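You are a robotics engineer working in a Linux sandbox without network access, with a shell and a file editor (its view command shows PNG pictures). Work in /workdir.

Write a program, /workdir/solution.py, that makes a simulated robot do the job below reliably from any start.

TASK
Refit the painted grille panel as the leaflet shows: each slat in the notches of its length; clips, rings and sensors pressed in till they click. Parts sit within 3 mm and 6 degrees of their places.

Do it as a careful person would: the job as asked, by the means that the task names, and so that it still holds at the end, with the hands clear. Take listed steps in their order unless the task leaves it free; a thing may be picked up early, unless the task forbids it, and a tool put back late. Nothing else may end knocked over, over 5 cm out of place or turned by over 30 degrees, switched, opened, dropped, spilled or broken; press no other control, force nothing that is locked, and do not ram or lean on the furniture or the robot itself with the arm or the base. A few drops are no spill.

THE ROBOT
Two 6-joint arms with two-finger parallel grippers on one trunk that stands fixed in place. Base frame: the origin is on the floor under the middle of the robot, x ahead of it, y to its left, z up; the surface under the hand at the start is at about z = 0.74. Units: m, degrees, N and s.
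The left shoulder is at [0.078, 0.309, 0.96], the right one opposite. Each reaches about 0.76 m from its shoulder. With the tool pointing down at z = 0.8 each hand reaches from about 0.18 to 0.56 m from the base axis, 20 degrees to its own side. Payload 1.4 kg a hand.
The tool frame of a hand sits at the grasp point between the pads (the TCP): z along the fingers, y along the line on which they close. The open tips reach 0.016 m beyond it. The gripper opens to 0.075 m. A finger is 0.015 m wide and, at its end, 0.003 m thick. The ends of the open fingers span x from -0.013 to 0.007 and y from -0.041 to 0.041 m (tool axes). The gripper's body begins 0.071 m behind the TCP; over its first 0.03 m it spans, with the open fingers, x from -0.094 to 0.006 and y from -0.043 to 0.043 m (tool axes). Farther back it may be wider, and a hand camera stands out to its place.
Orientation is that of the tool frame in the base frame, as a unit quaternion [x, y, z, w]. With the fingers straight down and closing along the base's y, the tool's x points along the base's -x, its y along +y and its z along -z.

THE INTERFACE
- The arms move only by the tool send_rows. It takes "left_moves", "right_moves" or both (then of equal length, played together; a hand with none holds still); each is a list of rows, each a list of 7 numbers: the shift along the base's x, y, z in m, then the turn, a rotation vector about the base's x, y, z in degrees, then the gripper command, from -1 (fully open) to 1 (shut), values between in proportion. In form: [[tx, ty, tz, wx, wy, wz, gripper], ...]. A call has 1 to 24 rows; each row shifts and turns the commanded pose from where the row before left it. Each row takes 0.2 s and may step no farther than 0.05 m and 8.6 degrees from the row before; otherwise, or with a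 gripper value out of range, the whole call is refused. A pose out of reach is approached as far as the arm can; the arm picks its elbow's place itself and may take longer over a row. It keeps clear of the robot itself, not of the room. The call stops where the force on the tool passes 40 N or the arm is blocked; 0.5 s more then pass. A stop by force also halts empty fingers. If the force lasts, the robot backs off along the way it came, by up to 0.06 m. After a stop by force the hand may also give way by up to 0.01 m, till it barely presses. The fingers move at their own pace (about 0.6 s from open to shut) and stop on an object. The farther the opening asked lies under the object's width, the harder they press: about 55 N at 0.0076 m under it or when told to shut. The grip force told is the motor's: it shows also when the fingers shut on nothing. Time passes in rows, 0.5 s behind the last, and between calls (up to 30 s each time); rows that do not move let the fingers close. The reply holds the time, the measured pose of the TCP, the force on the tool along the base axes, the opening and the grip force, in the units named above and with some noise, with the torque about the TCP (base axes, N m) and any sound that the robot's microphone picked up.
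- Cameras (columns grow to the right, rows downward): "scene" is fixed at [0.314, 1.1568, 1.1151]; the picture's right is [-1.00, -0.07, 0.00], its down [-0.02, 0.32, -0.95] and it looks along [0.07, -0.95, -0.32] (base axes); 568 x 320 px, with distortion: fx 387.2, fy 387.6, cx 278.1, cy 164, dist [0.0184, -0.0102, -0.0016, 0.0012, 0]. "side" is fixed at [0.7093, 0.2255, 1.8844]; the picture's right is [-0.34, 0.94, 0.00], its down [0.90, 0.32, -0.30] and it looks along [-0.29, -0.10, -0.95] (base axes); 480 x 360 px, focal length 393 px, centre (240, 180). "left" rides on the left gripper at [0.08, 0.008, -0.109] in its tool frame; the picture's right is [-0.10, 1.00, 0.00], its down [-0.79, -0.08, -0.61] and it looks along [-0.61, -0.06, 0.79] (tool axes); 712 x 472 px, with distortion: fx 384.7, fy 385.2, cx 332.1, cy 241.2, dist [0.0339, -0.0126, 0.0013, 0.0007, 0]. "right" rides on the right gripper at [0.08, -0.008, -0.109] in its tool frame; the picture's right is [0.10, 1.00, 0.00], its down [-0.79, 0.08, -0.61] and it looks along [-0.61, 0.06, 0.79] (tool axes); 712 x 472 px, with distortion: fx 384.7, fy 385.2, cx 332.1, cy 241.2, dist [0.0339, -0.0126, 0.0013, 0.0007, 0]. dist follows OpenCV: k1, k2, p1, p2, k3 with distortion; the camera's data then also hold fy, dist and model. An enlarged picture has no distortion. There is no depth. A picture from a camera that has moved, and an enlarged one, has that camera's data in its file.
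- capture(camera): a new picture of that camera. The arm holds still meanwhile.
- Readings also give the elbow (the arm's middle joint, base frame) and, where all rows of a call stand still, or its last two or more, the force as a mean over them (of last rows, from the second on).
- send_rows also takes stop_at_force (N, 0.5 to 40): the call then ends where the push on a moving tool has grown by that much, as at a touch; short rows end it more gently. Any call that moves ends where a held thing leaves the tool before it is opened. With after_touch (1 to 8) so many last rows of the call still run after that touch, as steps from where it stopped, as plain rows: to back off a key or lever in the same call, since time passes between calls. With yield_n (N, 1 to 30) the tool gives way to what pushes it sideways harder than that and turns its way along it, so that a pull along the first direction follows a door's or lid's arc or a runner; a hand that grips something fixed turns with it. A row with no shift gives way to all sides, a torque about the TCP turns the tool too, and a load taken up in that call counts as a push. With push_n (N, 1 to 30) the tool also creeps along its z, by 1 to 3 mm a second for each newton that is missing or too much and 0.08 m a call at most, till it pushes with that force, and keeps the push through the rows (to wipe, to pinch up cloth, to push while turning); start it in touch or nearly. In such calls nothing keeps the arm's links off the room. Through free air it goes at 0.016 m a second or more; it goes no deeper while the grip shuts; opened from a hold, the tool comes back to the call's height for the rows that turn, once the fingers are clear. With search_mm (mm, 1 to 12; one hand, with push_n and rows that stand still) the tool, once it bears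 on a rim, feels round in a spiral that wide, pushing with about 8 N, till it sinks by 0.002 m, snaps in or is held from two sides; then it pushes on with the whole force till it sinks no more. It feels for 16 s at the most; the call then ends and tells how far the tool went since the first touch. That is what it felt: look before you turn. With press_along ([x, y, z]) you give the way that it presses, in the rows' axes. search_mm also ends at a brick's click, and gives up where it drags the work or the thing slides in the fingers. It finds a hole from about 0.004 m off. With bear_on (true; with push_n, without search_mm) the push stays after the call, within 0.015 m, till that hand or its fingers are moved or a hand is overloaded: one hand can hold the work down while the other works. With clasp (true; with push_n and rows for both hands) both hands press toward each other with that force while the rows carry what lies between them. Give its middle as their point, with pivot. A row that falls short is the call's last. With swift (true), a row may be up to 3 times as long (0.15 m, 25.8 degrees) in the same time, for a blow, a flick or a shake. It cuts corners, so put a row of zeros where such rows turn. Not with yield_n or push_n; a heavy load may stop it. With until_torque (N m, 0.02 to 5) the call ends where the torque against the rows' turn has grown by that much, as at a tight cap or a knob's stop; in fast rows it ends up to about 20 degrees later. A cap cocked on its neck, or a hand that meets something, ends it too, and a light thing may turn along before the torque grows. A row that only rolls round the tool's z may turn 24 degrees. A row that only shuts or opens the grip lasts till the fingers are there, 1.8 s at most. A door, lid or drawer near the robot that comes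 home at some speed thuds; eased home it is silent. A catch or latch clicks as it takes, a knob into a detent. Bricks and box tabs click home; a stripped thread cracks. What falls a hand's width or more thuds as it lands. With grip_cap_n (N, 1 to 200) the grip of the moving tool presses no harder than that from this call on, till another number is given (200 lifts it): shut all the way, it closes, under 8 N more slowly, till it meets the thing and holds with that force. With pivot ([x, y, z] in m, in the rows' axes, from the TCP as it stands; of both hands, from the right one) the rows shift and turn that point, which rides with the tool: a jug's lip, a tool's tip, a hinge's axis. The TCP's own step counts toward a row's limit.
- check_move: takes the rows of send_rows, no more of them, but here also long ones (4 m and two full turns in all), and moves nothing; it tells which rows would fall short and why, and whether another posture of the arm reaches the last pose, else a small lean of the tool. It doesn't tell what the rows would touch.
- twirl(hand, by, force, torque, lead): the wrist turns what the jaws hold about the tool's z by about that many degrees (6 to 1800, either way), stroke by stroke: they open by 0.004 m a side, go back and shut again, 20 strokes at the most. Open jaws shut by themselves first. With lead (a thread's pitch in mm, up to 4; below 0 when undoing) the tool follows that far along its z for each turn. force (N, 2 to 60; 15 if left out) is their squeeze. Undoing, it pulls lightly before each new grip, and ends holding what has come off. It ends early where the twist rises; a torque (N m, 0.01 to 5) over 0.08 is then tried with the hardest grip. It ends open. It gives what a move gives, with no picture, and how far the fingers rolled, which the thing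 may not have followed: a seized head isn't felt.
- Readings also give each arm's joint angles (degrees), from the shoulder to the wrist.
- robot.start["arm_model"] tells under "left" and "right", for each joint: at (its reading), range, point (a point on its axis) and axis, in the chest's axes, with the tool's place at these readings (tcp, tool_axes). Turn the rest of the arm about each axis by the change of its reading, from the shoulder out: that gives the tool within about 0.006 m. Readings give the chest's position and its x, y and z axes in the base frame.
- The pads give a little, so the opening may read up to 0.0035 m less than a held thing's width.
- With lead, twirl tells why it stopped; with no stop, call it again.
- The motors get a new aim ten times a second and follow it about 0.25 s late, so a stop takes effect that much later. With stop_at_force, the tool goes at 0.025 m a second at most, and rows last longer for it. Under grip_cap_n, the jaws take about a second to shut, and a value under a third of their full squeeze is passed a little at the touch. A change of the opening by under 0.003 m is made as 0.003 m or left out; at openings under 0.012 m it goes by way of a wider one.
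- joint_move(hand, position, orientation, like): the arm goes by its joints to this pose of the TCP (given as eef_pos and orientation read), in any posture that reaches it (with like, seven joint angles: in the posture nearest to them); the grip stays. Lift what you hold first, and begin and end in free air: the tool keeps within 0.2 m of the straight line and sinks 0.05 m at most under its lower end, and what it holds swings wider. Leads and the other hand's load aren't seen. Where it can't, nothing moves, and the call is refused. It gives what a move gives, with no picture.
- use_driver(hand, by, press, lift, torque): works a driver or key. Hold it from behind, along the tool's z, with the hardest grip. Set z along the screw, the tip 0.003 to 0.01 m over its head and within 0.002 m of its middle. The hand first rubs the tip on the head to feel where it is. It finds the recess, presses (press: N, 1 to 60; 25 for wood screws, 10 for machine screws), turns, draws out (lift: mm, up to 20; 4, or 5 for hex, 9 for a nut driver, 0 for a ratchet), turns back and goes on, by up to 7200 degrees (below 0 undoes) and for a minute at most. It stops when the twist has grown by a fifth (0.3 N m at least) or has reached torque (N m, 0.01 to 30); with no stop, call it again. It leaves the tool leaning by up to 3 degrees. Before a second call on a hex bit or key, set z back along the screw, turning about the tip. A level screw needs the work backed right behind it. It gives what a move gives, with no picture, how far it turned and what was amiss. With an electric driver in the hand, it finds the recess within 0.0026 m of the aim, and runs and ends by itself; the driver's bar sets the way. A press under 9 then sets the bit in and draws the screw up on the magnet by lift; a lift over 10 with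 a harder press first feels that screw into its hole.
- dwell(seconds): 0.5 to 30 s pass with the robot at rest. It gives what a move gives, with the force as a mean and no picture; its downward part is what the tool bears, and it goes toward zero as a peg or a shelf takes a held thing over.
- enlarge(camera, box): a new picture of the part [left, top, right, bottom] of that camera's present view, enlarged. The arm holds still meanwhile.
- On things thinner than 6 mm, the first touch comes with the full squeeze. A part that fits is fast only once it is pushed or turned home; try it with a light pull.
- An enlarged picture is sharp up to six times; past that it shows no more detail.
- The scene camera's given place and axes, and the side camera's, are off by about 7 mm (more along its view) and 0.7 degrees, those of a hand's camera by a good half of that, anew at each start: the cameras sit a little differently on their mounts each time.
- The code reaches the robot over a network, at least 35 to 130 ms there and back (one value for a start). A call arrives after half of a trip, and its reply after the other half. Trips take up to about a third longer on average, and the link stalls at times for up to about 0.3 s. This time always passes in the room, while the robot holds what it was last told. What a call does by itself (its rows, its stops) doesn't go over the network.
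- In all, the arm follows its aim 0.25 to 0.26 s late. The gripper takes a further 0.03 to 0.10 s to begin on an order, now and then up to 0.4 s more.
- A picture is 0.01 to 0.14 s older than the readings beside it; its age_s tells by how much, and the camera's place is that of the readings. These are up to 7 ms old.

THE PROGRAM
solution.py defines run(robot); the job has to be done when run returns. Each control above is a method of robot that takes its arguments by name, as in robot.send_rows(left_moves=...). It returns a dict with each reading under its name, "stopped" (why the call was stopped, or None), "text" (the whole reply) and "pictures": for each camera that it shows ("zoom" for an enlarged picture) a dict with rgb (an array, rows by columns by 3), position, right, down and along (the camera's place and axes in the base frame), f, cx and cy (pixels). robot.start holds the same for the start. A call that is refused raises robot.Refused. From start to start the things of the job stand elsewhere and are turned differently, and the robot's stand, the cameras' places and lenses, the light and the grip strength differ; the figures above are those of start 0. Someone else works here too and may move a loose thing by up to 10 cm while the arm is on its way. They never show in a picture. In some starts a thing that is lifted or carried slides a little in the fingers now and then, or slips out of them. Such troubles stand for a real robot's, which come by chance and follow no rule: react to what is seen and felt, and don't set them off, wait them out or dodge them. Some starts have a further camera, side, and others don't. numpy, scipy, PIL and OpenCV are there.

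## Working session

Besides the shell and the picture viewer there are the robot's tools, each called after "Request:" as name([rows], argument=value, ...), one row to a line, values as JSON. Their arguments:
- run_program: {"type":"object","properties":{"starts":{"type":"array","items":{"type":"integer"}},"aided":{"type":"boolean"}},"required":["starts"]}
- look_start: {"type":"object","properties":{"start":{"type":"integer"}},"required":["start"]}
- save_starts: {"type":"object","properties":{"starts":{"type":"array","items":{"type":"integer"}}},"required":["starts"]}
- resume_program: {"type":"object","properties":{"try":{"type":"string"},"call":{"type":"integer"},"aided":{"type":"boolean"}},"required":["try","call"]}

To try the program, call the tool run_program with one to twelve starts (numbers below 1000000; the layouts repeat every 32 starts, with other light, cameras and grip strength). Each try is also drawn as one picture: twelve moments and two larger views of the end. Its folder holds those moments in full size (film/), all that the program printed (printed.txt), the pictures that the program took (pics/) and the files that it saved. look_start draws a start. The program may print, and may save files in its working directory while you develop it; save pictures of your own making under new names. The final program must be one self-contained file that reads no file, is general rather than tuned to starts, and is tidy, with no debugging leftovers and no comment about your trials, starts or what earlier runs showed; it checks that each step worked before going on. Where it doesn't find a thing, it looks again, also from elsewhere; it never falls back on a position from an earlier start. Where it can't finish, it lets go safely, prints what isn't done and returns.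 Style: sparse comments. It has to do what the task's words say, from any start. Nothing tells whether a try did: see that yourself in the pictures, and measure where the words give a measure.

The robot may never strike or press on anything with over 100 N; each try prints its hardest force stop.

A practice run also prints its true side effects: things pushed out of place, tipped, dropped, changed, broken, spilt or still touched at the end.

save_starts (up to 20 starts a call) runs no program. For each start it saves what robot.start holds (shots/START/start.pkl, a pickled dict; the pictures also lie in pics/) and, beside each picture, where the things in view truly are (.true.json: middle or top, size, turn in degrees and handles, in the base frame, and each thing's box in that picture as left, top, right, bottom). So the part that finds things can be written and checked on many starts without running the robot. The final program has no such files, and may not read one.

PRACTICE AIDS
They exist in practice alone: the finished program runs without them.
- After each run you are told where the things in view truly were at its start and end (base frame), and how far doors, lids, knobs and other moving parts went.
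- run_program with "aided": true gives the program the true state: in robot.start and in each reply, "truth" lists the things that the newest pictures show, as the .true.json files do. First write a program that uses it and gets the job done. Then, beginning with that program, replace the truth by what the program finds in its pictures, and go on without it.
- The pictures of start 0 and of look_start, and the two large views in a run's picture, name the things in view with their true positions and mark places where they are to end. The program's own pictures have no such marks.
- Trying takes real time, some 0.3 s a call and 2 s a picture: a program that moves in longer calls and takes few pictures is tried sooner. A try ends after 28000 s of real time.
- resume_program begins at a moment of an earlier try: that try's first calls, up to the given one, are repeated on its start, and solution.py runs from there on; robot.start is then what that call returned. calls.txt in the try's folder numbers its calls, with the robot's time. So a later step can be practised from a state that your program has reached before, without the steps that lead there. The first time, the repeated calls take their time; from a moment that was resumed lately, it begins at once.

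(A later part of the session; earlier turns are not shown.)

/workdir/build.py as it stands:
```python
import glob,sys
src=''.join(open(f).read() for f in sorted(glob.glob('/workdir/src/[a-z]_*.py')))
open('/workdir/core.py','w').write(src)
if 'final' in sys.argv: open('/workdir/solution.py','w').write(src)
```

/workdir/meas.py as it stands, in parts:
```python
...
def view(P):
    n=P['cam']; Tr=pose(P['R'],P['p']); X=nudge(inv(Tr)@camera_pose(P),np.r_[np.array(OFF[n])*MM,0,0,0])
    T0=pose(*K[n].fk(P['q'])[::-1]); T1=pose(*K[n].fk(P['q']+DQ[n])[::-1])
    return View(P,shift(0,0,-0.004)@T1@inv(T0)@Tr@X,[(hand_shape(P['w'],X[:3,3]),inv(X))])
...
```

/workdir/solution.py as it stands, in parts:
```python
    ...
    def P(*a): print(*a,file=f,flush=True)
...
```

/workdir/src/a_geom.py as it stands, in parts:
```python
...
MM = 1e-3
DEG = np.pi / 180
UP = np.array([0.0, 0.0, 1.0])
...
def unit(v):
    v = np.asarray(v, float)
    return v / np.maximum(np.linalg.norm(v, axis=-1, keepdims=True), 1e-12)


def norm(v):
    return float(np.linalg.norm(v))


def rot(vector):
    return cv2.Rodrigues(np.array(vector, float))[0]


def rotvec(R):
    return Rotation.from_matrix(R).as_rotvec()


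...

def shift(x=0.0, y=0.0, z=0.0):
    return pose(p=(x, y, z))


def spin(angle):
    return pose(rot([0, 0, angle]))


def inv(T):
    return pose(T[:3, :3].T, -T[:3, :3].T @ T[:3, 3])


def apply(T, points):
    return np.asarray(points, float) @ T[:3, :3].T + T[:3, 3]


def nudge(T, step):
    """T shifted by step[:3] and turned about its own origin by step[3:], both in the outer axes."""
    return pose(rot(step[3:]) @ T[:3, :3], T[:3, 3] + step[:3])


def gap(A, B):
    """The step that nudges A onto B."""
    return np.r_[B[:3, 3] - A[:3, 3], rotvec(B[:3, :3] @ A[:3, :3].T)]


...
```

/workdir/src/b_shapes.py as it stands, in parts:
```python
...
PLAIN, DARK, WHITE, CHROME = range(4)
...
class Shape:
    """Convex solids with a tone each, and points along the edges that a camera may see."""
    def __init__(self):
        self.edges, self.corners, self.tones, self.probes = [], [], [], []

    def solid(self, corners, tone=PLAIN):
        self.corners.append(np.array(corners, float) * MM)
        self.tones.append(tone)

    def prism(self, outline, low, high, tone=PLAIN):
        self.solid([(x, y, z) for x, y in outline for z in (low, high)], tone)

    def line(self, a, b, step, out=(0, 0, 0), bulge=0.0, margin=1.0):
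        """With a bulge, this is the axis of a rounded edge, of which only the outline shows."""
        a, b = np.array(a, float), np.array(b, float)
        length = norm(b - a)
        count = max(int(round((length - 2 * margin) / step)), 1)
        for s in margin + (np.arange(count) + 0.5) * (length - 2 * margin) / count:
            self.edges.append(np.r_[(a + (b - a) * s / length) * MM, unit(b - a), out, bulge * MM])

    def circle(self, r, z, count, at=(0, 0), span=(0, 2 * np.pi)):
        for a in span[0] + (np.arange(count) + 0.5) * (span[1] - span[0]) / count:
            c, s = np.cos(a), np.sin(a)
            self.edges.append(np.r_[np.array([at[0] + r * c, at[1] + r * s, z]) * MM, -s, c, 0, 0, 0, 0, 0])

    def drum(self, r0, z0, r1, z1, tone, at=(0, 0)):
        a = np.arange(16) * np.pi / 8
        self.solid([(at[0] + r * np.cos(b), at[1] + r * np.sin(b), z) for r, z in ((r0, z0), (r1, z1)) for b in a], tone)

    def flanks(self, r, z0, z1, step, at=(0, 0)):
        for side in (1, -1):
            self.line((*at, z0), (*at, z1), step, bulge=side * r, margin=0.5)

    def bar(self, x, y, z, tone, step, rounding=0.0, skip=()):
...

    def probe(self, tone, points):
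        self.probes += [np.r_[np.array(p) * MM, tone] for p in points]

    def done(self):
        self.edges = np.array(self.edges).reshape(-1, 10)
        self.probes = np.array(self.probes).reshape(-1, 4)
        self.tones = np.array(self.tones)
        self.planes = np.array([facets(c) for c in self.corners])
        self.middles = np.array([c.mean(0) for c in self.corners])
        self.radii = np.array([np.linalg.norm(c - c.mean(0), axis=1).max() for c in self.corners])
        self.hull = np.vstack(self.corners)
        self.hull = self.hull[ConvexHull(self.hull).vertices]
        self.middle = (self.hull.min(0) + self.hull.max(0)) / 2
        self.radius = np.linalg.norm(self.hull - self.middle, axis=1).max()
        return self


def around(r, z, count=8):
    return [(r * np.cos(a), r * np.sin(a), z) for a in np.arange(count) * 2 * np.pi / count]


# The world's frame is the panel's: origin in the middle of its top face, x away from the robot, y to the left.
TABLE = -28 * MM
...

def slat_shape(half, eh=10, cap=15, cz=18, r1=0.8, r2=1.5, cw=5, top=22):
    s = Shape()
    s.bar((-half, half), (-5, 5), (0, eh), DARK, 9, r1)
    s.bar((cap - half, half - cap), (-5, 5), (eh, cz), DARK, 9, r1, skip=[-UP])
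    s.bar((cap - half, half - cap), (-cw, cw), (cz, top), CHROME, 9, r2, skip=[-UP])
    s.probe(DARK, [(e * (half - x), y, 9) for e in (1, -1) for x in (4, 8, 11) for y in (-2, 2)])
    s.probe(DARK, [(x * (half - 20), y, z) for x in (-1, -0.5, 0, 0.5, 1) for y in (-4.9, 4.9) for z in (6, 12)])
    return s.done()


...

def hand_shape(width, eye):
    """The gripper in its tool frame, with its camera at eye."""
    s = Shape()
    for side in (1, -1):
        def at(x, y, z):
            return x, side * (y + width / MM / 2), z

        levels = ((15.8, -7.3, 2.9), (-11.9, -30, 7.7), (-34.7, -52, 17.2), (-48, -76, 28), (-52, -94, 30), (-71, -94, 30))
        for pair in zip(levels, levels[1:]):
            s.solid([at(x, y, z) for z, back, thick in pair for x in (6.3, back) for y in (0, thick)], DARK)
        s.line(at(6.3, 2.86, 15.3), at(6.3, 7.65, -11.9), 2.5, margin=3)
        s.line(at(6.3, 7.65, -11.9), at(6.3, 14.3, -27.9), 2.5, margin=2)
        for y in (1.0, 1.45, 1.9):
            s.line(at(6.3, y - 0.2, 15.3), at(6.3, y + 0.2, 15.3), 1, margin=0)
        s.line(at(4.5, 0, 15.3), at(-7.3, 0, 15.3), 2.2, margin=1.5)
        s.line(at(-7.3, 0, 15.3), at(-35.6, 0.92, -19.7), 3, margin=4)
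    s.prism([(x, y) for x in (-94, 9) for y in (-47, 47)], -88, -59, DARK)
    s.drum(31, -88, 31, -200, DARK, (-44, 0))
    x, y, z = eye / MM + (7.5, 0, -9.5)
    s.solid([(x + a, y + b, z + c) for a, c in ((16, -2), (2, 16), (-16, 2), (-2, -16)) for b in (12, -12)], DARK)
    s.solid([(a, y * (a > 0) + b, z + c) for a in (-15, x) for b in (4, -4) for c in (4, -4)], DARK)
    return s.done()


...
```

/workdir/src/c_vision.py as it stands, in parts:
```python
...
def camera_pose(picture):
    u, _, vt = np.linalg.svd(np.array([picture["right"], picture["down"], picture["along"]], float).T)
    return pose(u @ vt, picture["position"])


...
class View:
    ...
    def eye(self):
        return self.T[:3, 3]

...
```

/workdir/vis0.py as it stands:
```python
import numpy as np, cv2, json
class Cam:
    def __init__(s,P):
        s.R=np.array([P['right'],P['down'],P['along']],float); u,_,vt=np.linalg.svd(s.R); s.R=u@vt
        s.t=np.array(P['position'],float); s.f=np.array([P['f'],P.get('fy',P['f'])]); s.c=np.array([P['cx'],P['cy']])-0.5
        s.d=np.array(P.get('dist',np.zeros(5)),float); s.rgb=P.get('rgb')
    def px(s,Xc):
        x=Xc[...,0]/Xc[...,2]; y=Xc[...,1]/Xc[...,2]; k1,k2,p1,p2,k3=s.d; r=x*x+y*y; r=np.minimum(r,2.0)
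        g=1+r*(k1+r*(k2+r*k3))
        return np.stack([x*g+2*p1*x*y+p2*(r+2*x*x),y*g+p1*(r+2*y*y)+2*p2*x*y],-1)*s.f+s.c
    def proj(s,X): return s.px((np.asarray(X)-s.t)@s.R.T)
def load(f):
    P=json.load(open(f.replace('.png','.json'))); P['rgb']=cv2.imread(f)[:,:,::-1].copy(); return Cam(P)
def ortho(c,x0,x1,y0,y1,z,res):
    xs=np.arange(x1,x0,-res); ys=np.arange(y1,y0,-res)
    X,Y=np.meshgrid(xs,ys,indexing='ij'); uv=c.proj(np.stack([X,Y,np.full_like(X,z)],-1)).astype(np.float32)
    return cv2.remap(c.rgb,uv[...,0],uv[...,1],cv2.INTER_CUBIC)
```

View /workdir/tmp/m.png

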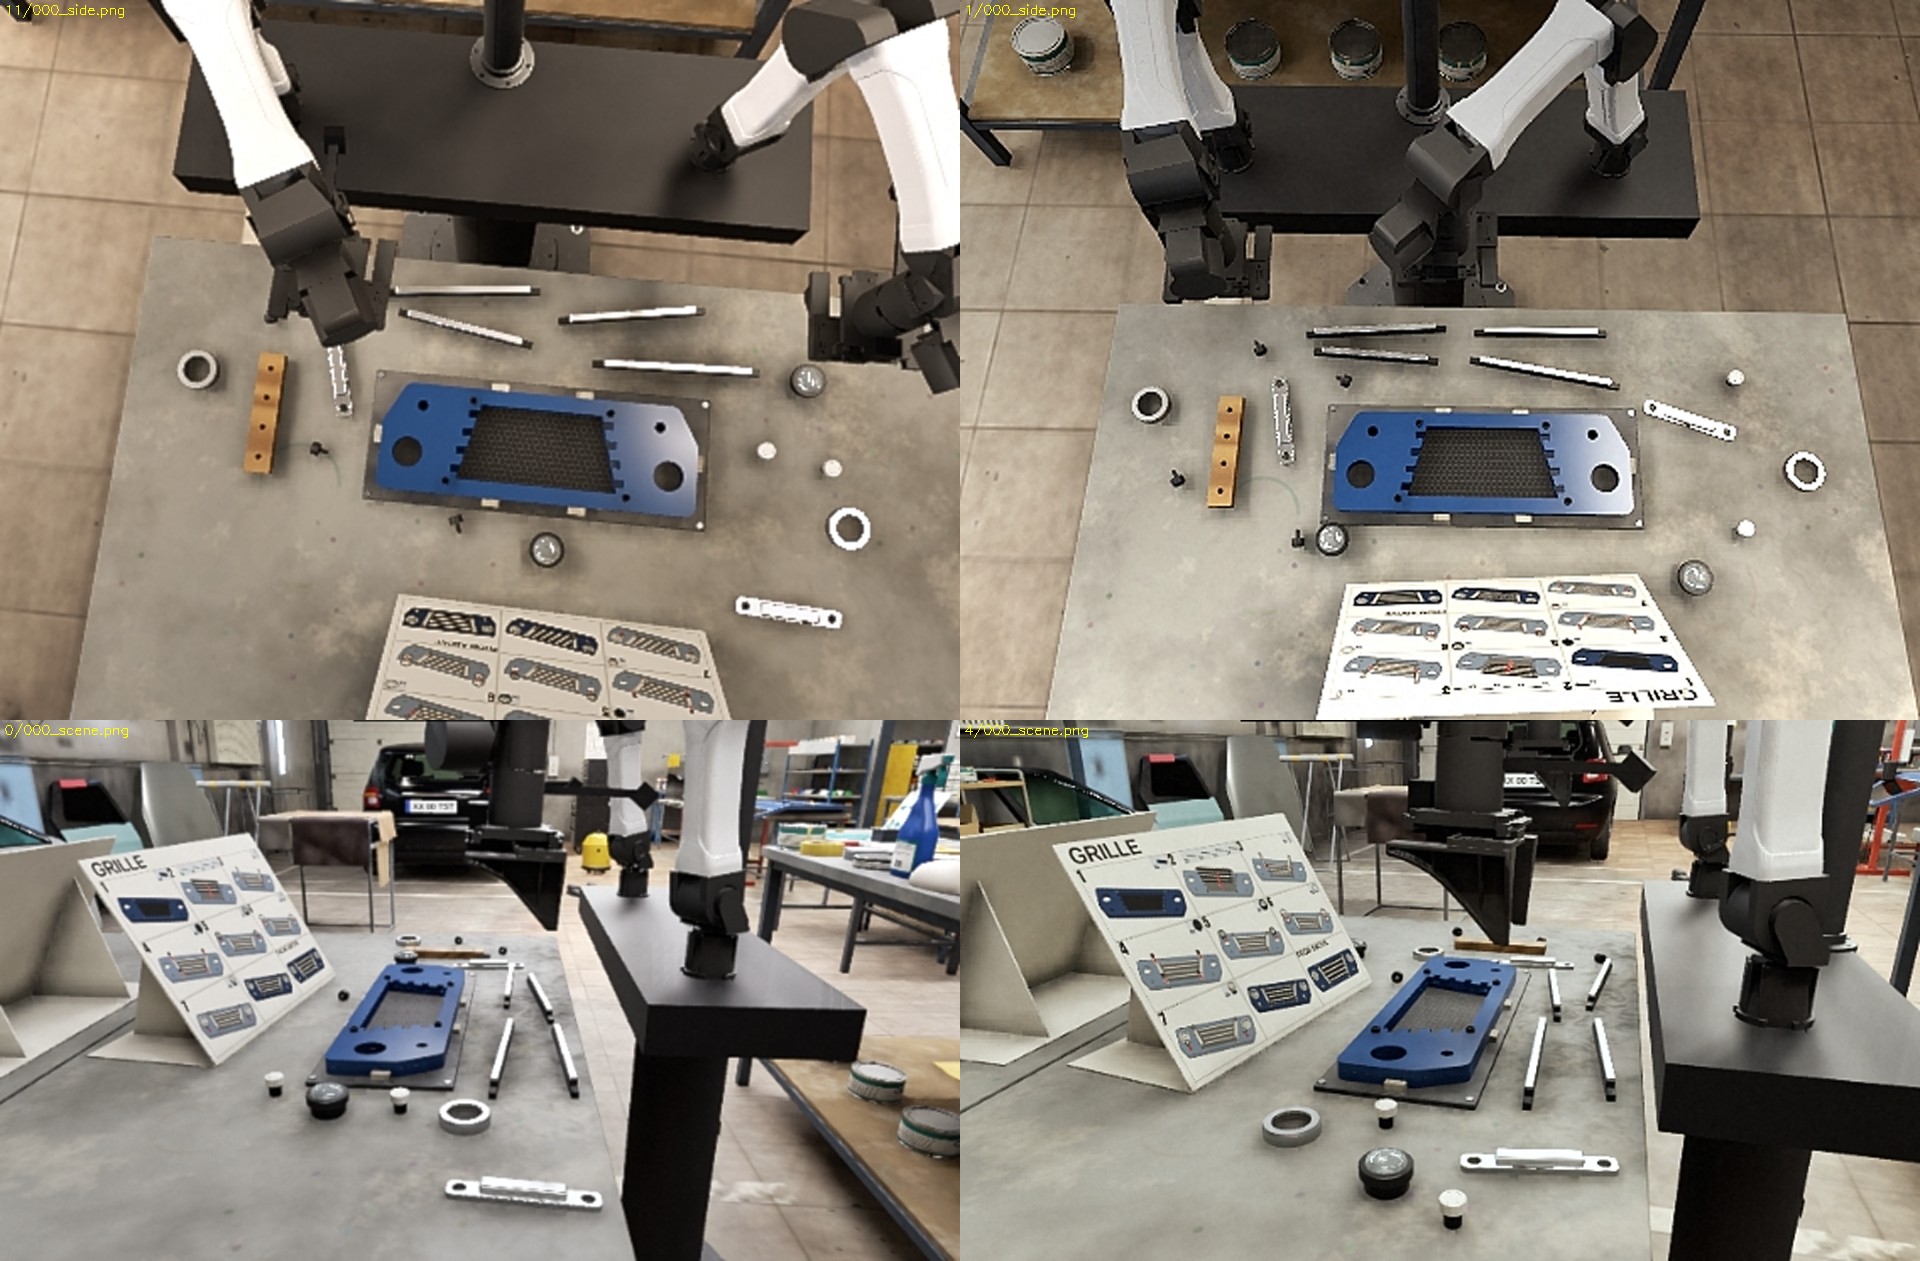

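```bash
cd /workdir
python3 - <<'E'
import re
s=open('src/b_shapes.py').read()
a=s.index('def slat_shape'); b=s.index('def hand_shape')
new='''def slat_shape(half):
    s = Shape()
    cap = half - 16
    s.bar((-half, half), (-5, 5), (0, 10), DARK, 9, 0.8)
    s.bar((-cap, cap), (-5, 5), (10, 18), DARK, 9, 0.8, skip=[-UP])
    s.bar((-cap, cap), (-4.9, 4.9), (18, 22), CHROME, 9, 1.0, skip=[-UP])
    return s.done()


def trim_shape():
    s = Shape()
    s.prism([(x * a, y * b) for x in (1, -1) for y in (1, -1) for a, b in ((71, 7.4), (67.4, 11))], 0, 6, CHROME)
    for side in (1, -1):
        for z in (0, 6):
            s.line((-65, side * 11, z), (65, side * 11, z), 6)
            s.line((side * 71, -5, z), (side * 71, 5, z), 3)
            s.circle(6.6, z, 16, (side * 58.75, 0), up=z)
    for k, (x, y) in enumerate(((1, 1), (-1, 1), (-1, -1), (1, -1))):
        s.circle(6, 6, 2, (x * 65, y * 5), (k * np.pi / 2, (k + 1) * np.pi / 2))
    s.bar((-40, 40), (-8.75, 8.75), (6, 16), CHROME, 8, 2.0, skip=[-UP])
    return s.done()


def turned_shape(profile, tones, rims, flanks):
    """A body of revolution from (radius, height) pairs."""
    s = Shape()
    for (low, high), tone in zip(profile, tones):
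        s.drum(*low, *high, tone)
    for r, z in rims:
        s.circle(r, z, int(np.clip(3 * r, 8, 36)))
    for r, low, high in flanks:
        s.flanks(r, low, high, 1.4 if r < 12 else 2.5)
    return s.done()


def clip_shape():
    return turned_shape([((1.8, 0), (3, 3)), ((3, 3), (3, 14)), ((9.5, 14), (9.5, 23.6)), ((9.5, 23.6), (7.7, 25))], [DARK] * 4,
                        [(1.8, 0), (3, 3), (9.5, 14), (9.5, 23.6), (7.7, 25)], [(3, 3, 14), (9.5, 14, 23.6)])


def fog_shape():
    return turned_shape([((19, 0), (20.4, 1.6)), ((20.4, 1.6), (20.4, 16)), ((24, 16), (24, 24.6)), ((24, 24.6), (22.4, 26.1)),
                         ((18.5, 26.1), (13, 31)), ((13, 31), (4, 34))], [DARK] * 4 + [CHROME] * 2,
                        [(19, 0), (20.4, 1.6), (24, 16), (24, 24.6), (22.4, 26.1), (18.5, 26.1)], [(20.4, 1.6, 16), (24, 16, 24.6)])


def sensor_shape():
    return turned_shape([((7, 0), (7.5, 1)), ((7.5, 1), (7.5, 16)), ((11, 16), (11, 25)), ((11, 25), (9.7, 26))], [DARK] * 2 + [WHITE] * 2,
                        [(7, 0), (7.5, 1), (11, 16), (11, 25)], [(7.5, 1, 16), (11, 16, 25)])


def ring_shape():
    s = Shape()
    for k in range(12):
        for section in (((25.7, 0), (29, 0), (29, 10), (25.7, 10)), ((20.5, 10), (29, 10), (29, 11), (27.3, 14), (20.5, 14))):
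            s.solid([(r * np.cos(a), r * np.sin(a), z) for r, z in section for a in (k * np.pi / 6, (k + 1) * np.pi / 6)], CHROME)
    for r, z in ((29, 0), (29, 10.6), (27.3, 14), (19.8, 14), (19.8, 10), (24.8, 0)):
        s.circle(r, z, 36)
    s.flanks(29, 0, 10.6, 2.5)
    return s.done()


def box_shape(x, y, z):
    s = Shape()
    s.solid(list(itertools.product(x, y, z)))
    return s.done()


'''
new=new.replace(", up=z)",")")
s=s[:a]+new+s[b:]
s=s.replace('''    def probe(self, tone, points):
        self.probes += [np.r_[np.array(p) * MM, tone] for p in points]

''','').replace("        self.probes = np.array(self.probes).reshape(-1, 4)\n","").replace("self.edges, self.corners, self.tones, self.probes = [], [], [], []","self.edges, self.corners, self.tones = [], [], []")
s=s.replace('''def around(r, z, count=8):
    return [(r * np.cos(a), r * np.sin(a), z) for a in np.arange(count) * 2 * np.pi / count]


''','')
open('src/b_shapes.py','w').write(s)
E
cat > src/e_arm.py <<'E'


# ---------------------------------------------------------------- kinematics and its calibration

class Chain:
    """An arm's kinematics, for many poses at once. Angles: azimuth, shoulder, elbow, wrist pitch, wrist swing, roll."""

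    def __init__(self, model, chest):
        joints = [k for k, (low, high) in enumerate(model["range"]) if high > low]
        points = apply(chest, np.array(model["point"])[joints])
        axes = unit(np.array(model["axis"])[joints] @ chest[:3, :3].T)
        tool = chest @ frame(model["tool_axes"], model["tcp"])
        wrist = points[5] + axes[5] * ((points[4] - points[5]) @ axes[5])
        self.base = np.r_[points[0, :2], points[1, 2]]
        self.offset = norm(points[1] - self.base)
        self.links = np.array([norm(points[2] - points[1]), norm(points[3] - points[2]), norm(wrist - points[3])])
        self.wrist = apply(inv(tool), wrist)
        at = self.angles(tool)[0]
        turned = self.pose(at + 0.01 * np.eye(6))
        signs = np.sign([gap(tool, T)[3:] @ axis for T, axis in zip(turned, axes)])
        spans = (np.array(model["range"])[joints] - np.array(model["at"])[joints, None]) * DEG
        self.limits = np.sort(at[:, None] + signs[:, None] * spans, 1)

    def joints(self, q):
        """Where the elbow, the wrist's pitch joint and the wrist's middle are."""
        pitch = np.cumsum(q[..., 1:4], -1)
        out, up = self.offset + np.cumsum(self.links * np.sin(pitch), -1), np.cumsum(self.links * np.cos(pitch), -1)
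        return self.base + np.stack([out * np.cos(q[..., :1]), out * np.sin(q[..., :1]), up], -1)

    def pose(self, q):
        T = turn(2, q[..., 0]) @ turn(1, q[..., 1:4].sum(-1)) @ turn(0, q[..., 4]) @ turn(2, q[..., 5])
        T[..., :3, 3] = self.joints(q)[..., 2, :] - T[..., :3, :3] @ self.wrist
        return T

    def angles(self, T):
        """The angles for poses, or for the nearest ones in reach, and by how much those fall short."""
        wrist = T[..., :3, 3] + T[..., :3, :3] @ self.wrist - self.base
        azimuth = np.arctan2(wrist[..., 1], wrist[..., 0])
        M = turn(2, -azimuth) @ T
        pitch = np.arctan2(M[..., 0, 2], M[..., 2, 2]) % (2 * np.pi)
        upper, fore, last = self.links
        out = np.hypot(wrist[..., 0], wrist[..., 1]) - self.offset - last * np.sin(pitch)
        up = wrist[..., 2] - last * np.cos(pitch)
        longest = np.sqrt(upper ** 2 + fore ** 2 + 2 * upper * fore * np.cos(4 * DEG))
        length = np.minimum(np.hypot(out, up), longest)
        elbow = np.arccos(np.clip((length ** 2 - upper ** 2 - fore ** 2) / (2 * upper * fore), -1, 1))
        shoulder = np.arctan2(out, up) - np.arctan2(fore * np.sin(elbow), upper + fore * np.cos(elbow))
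        swing, roll = -np.arcsin(np.clip(M[..., 1, 2], -1, 1)), np.arctan2(M[..., 1, 0], M[..., 1, 1])
        return np.stack([azimuth, shoulder, elbow, pitch - shoulder - elbow, swing, roll], -1), np.hypot(out, up) - length

    def slack(self, q):
        """How far the joint that is nearest to its limit is from it; a straight elbow counts as a limit."""
        return np.minimum(np.minimum(q - self.limits[:, 0], self.limits[:, 1] - q).min(-1), q[..., 2] - 10 * DEG)


def weight_moments(q):
    lean = np.sin(np.cumsum(q[..., 1:4], -1)) * (0.76, 0.47, 0.15)
    return np.cumsum(lean[..., ::-1], -1)[..., ::-1]


class Calibration:
    """Where the panel stands, and each arm's joint offsets, sag and camera mount, fitted to all views of the panel."""

    def __init__(self, chains):
        self.chains = chains
        self.slots = {side: slice(6 + 15 * k, 21 + 15 * k) for k, side in enumerate(chains)}
        self.mounts = {}
        self.views = []
        self.prior = np.r_[0.5, 0.15, 0.768, 0, 0, 0, np.zeros(30)]
        arm = np.r_[[2 * DEG] * 6, [0.8 * DEG] * 3, [0.7 * MM] * 3, [0.25 * DEG] * 3]
        self.sigma = np.r_[0.3, 0.3, 3 * MM, 0.1 * DEG, 0.1 * DEG, 20 * DEG, arm, arm]
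        self.values = self.prior.copy()

    def panel(self, values=None):
        return nudge(np.eye(4), (self.values if values is None else values)[:6])

    def mount(self, side, values=None):
        return nudge(self.mounts[side], (self.values if values is None else values)[self.slots[side]][9:])

    def offsets(self, side, q, values=None):
        own = (self.values if values is None else values)[self.slots[side]]
        result = np.zeros(q.shape) + own[:6]
        result[..., 1:4] += own[6:9] * weight_moments(q)
        return result

    def tool(self, side, q, values=None):
        """The true pose in the world for angles as they are read."""
        return inv(self.panel(values)) @ self.chains[side].pose(q + self.offsets(side, q, values))

    def angles(self, side, T):
        q, short = self.chains[side].angles(self.panel() @ T)
        return q - self.offsets(side, q - self.offsets(side, q)), short

    def misses(self, values):
        result = np.zeros((len(self.views), 6))
        for side in self.mounts:
            own = [k for k, view in enumerate(self.views) if view[0] == side]
            if own:
                q, seen, weights = (np.array([self.views[k][column] for k in own]) for column in (1, 2, 3))
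                model = self.tool(side, q, values) @ self.mount(side, values)
                result[own] = (weights @ gap(model, seen)[..., None])[..., 0]
        return result

    def add(self, side, q, camera, cov):
        cov = cov + np.diag([(0.6 * MM) ** 2] * 3 + [(0.12 * DEG) ** 2] * 3)
        self.views.append((side, q, camera, np.linalg.inv(np.linalg.cholesky(cov))))
        for attempt in range(3):
            misses = self.misses(self.values)
            trust = 1 / np.sqrt(1 + (misses ** 2).sum(1, keepdims=True) / (40 if attempt else 4000))
            J = np.array([((self.misses(self.values + step) - misses) * trust).ravel() * 1e3 for step in np.diag(self.sigma) / 1e3]).T
            pull = J.T @ (misses * trust).ravel() + (self.values - self.prior) / self.sigma
            self.values = self.values - self.sigma * np.linalg.solve(J.T @ J + np.eye(len(pull)), pull)
E
python3 - <<'E'
s=open('/workdir/src/a_geom.py').read()
s=s.replace('''def spin(angle):
    return pose(rot([0, 0, angle]))
''','''def frame(axes, origin):
    u, _, vt = np.linalg.svd(np.array(axes, float).T)
    return pose(u @ vt, origin)


def turn(axis, angle):
    """Turns about x, y or z (0, 1, 2), for one angle or many."""
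    T = np.zeros(np.shape(angle) + (4, 4)) + np.eye(4)
    i, j = (axis + 1) % 3, (axis + 2) % 3
    T[..., i, i] = T[..., j, j] = np.cos(angle)
    T[..., j, i], T[..., i, j] = np.sin(angle), -np.sin(angle)
    return T


def spin(angle):
    return turn(2, angle)
''')
s=s.replace('''def shift(x=0.0, y=0.0, z=0.0):
    return pose(p=(x, y, z))
''','''def shift(x=0.0, y=0.0, z=0.0):
    offset = np.stack(np.broadcast_arrays(x, y, z), -1)
    T = np.zeros(offset.shape[:-1] + (4, 4)) + np.eye(4)
    T[..., :3, 3] = offset
    return T
''')
s=s.replace('''def inv(T):
    return pose(T[:3, :3].T, -T[:3, :3].T @ T[:3, 3])
''','''def inv(T):
    return np.linalg.inv(T)
''')
s=s.replace('''    return np.asarray(points, float) @ T[:3, :3].T + T[:3, 3]
''','''    points = np.asarray(points, float)
    if T.ndim > 2 and points.ndim > 1:
        return points @ T[..., :3, :3].swapaxes(-1, -2) + T[..., None, :3, 3]
    return (T[..., :3, :3] @ points.T).T.reshape(points.shape) + T[:3, 3] if T.ndim == 2 else T[..., :3, :3] @ points + T[..., :3, 3]
''')
s=s.replace('''    points = np.asarray(points, float)
    if T.ndim > 2 and points.ndim > 1:
        return points @ T[..., :3, :3].swapaxes(-1, -2) + T[..., None, :3, 3]
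    return (T[..., :3, :3] @ points.T).T.reshape(points.shape) + T[:3, 3] if T.ndim == 2 else T[..., :3, :3] @ points + T[..., :3, 3]
''','''    origin = T[..., None, :3, 3] if np.ndim(points) > 1 else T[..., :3, 3]
    return np.asarray(points, float) @ T[..., :3, :3].swapaxes(-1, -2) + origin
''')
s=s.replace('''    return np.r_[B[:3, 3] - A[:3, 3], rotvec(B[:3, :3] @ A[:3, :3].T)]''','''    return np.concatenate([B[..., :3, 3] - A[..., :3, 3], rotvec(B[..., :3, :3] @ A[..., :3, :3].swapaxes(-1, -2))], -1)''')
open('/workdir/src/a_geom.py','w').write(s)
s=open('/workdir/src/c_vision.py').read()
s=s.replace('''    u, _, vt = np.linalg.svd(np.array([picture["right"], picture["down"], picture["along"]], float).T)
    return pose(u @ vt, picture["position"])
''','''    return frame([picture["right"], picture["down"], picture["along"]], picture["position"])
''')
open('/workdir/src/c_vision.py','w').write(s)
E
python3 build.py && cat > t1.py <<'E'
from core import *
import pickle,time
for s in (0,1,7):
    log,st=pickle.load(open(f'runs/006_start{s}/log.pkl','rb'))
    chest=frame(st['chest axes'],st['chest position'])
    ch={n:Chain(st['arm_model'][n],chest) for n in ('left','right')}
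    if s==0:
        for n,c in ch.items(): print(n,c.base,c.offset,c.links,c.wrist,(c.limits/DEG).round(1).tolist())
    for n in ch:
        Ps=[P for P in log if P['cam']==n]
        T=np.array([pose(P['R'],P['p']) for P in Ps]); q,sh=ch[n].angles(T)
        print(s,n,np.abs(gap(ch[n].pose(q),T)).max(), 'sd of reading-q',[ (min(np.std(q[:,i]-np.array([P['q'][i] for P in Ps])),np.std(q[:,i]+np.array([P['q'][i] for P in Ps])))/DEG).round(3) for i in range(6)])
E
python3 t1.py
```

```text
left [0.0601 0.3    0.96  ] 0.0200369658381702 [0.26402934 0.25221758 0.0740075 ] [-4.40282704e-02 -3.14123051e-05 -1.66256518e-01] [[-173.0, 148.0], [-88.0, 118.0], [-11.7, 161.3], [-74.3, 101.7], [-88.0, 88.0], [-118.0, 118.0]]
right [ 0.0601 -0.3     0.96  ] 0.019952944644838752 [0.26404964 0.25222875 0.07390281] [-4.39931767e-02 -5.74561619e-05 -1.66366214e-01] [[-148.0, 173.0], [-88.0, 118.0], [-11.7, 161.3], [-74.3, 101.7], [-88.0, 88.0], [-118.0, 118.0]]
0 left 5.275252289190539e-16 sd of reading-q [np.float64(0.034), np.float64(0.06), np.float64(0.102), np.float64(0.086), np.float64(0.062), np.float64(0.064)]
0 right 4.102454376038997e-16 sd of reading-q [np.float64(0.035), np.float64(0.122), np.float64(0.235), np.float64(0.157), np.float64(0.058), np.float64(0.06)]
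1 left 6.452488098663135e-16 sd of reading-q [np.float64(0.038), np.float64(0.052), np.float64(0.074), np.float64(0.077), np.float64(0.047), np.float64(0.07)]
1 right 4.92242999083424e-16 sd of reading-q [np.float64(0.049), np.float64(0.109), np.float64(0.229), np.float64(0.15), np.float64(0.063), np.float64(0.052)]
7 left 6.242070208565112e-16 sd of reading-q [np.float64(0.039), np.float64(0.068), np.float64(0.095), np.float64(0.095), np.float64(0.042), np.float64(0.058)]
7 right 5.037871195868041e-16 sd of reading-q [np.float64(0.042), np.float64(0.089), np.float64(0.131), np.float64(0.101), np.float64(0.053), np.float64(0.054)]
```

```bash
cd /workdir && df -h . | tail -1; nproc; free -m | head -2; grep -n "def blue" -A4 ba0.py; grep -n "def top_mask" -A6 ba0.py; ls runs/008_start0 runs/008_start0/pics | head -30; head -5 runs/008_start0/calls.txt; python3 -c "
import pickle
log,st=pickle.load(open('runs/008_start0/log.pkl','rb'))
print(st['text'][:1500]); print([ (k,v) for k,v in log[0].items() if k!='rgb'][:14])"
```

```text
/dev/vda        252G  2.2G   79G   3% /
2
               total        used        free      shared  buff/cache   available
Mem:            3984         324        3614          13         264        3659
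57:def blue(rgb):
58-    f=rgb.astype(np.float32); return np.clip(((f[...,2]-f[...,0])/(f.sum(-1)/3+20)-0.1)/0.25,0,1)
59-def top_mask(X,Y):
60-    Y=np.abs(Y); m=(np.abs(X)<75)&(Y<220)&(Y<190+(X+75)*30/53)
61-    return m&~((np.abs(X)<53)&(Y<97.5+.25*X))&(np.hypot(X-21.6,Y-181)>21)
59:def top_mask(X,Y):
60-    Y=np.abs(Y); m=(np.abs(X)<75)&(Y<220)&(Y<190+(X+75)*30/53)
61-    return m&~((np.abs(X)<53)&(Y<97.5+.25*X))&(np.hypot(X-21.6,Y-181)>21)
62-def locate(P,c,z=0.766):
63-    xs=np.arange(0.25,0.8,0.004); ys=np.arange(-0.25,0.6,0.004); X,Y=np.meshgrid(xs,ys,indexing='ij'); G=np.stack([X,Y,np.full_like(X,z)],-1)
64-    uv=c.proj(G).astype(np.float32); Hh,Ww=c.rgb.shape[:2]
65-    ok=((G-c.t)@c.R[2]>0.05)&(uv[...,0]>0)&(uv[...,0]<Ww-1)&(uv[...,1]>0)&(uv[...,1]<Hh-1)&~hand_hidden(P,c,G.reshape(-1,3)).reshape(X.shape)
runs/008_start0:
calls.txt
film
film.png
log.pkl
out.txt
pics
printed.txt
solution.py

runs/008_start0/pics:
000_left.json
000_left.png
000_right.json
000_right.png
000_scene.json
000_scene.png
000_side.json
000_side.png
001_left.json
001_left.png
002_zoom.json
002_zoom.png
006_left.json
006_left.png
009_left.json
009_left.png
014_left.json
014_left.png
019_left.json
1 0.1 s capture
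2 0.2 s enlarge
3 1.4 s send_rows
4 3.2 s send_rows
5 4.2 s send_rows
time: 0.0
left_eef_pos: [0.2805, 0.4386, 0.9691]
left_orientation: [-0.002, 1.0, 0.004, 0.001]
left_contact_force: [0.6, -0.2, -0.3]
left_torque: [0.02, 0.01, 0.02]
left_gripper_width: 0.0751
left_grip_force: 0.1
left_joint angles: [-27.4, 5.5, 0.0, 101.3, 72.9, 90.5, -27.2]
left_elbow: [0.1001, 0.3209, 1.2231]
right_eef_pos: [0.2991, -0.1493, 0.9686]
right_orientation: [-0.002, 1.0, 0.0, 0.002]
right_contact_force: [0.4, 0.4, 0.0]
right_torque: [0.01, -0.01, -0.03]
right_gripper_width: 0.0751
right_grip_force: 0.1
right_joint angles: [28.1, 10.5, 0.0, 95.6, 73.7, 90.1, 27.9]
right_elbow: [0.1199, -0.2681, 1.22]
chest position: [0.0001, 0.0, 0.96]
chest axes: [[1.0, 0.0, 0.0], [0.0, 1.0, 0.0], [0.0, 0.0, 1.0]]
[('position', array([0.2002, 0.4455, 1.077 ])), ('right', array([0.092 , 0.9957, 0.0088])), ('down', array([ 0.7873, -0.0782,  0.6116])), ('along', array([ 0.6097, -0.0493, -0.7911])), ('f', 384.7), ('cx', 332.1), ('cy', 241.2), ('fy', 385.2), ('dist', array([ 0.0339, -0.0126,  0.0013,  0.0007,  0.    ])), ('model', 'radial'), ('age_s', 0.053), ('cam', 'left'), ('arm', 'left'), ('q', array([-0.47822022,  0.09599311,  1.76801853,  1.27234502,  1.57952297,
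       -0.47472956]))]
```

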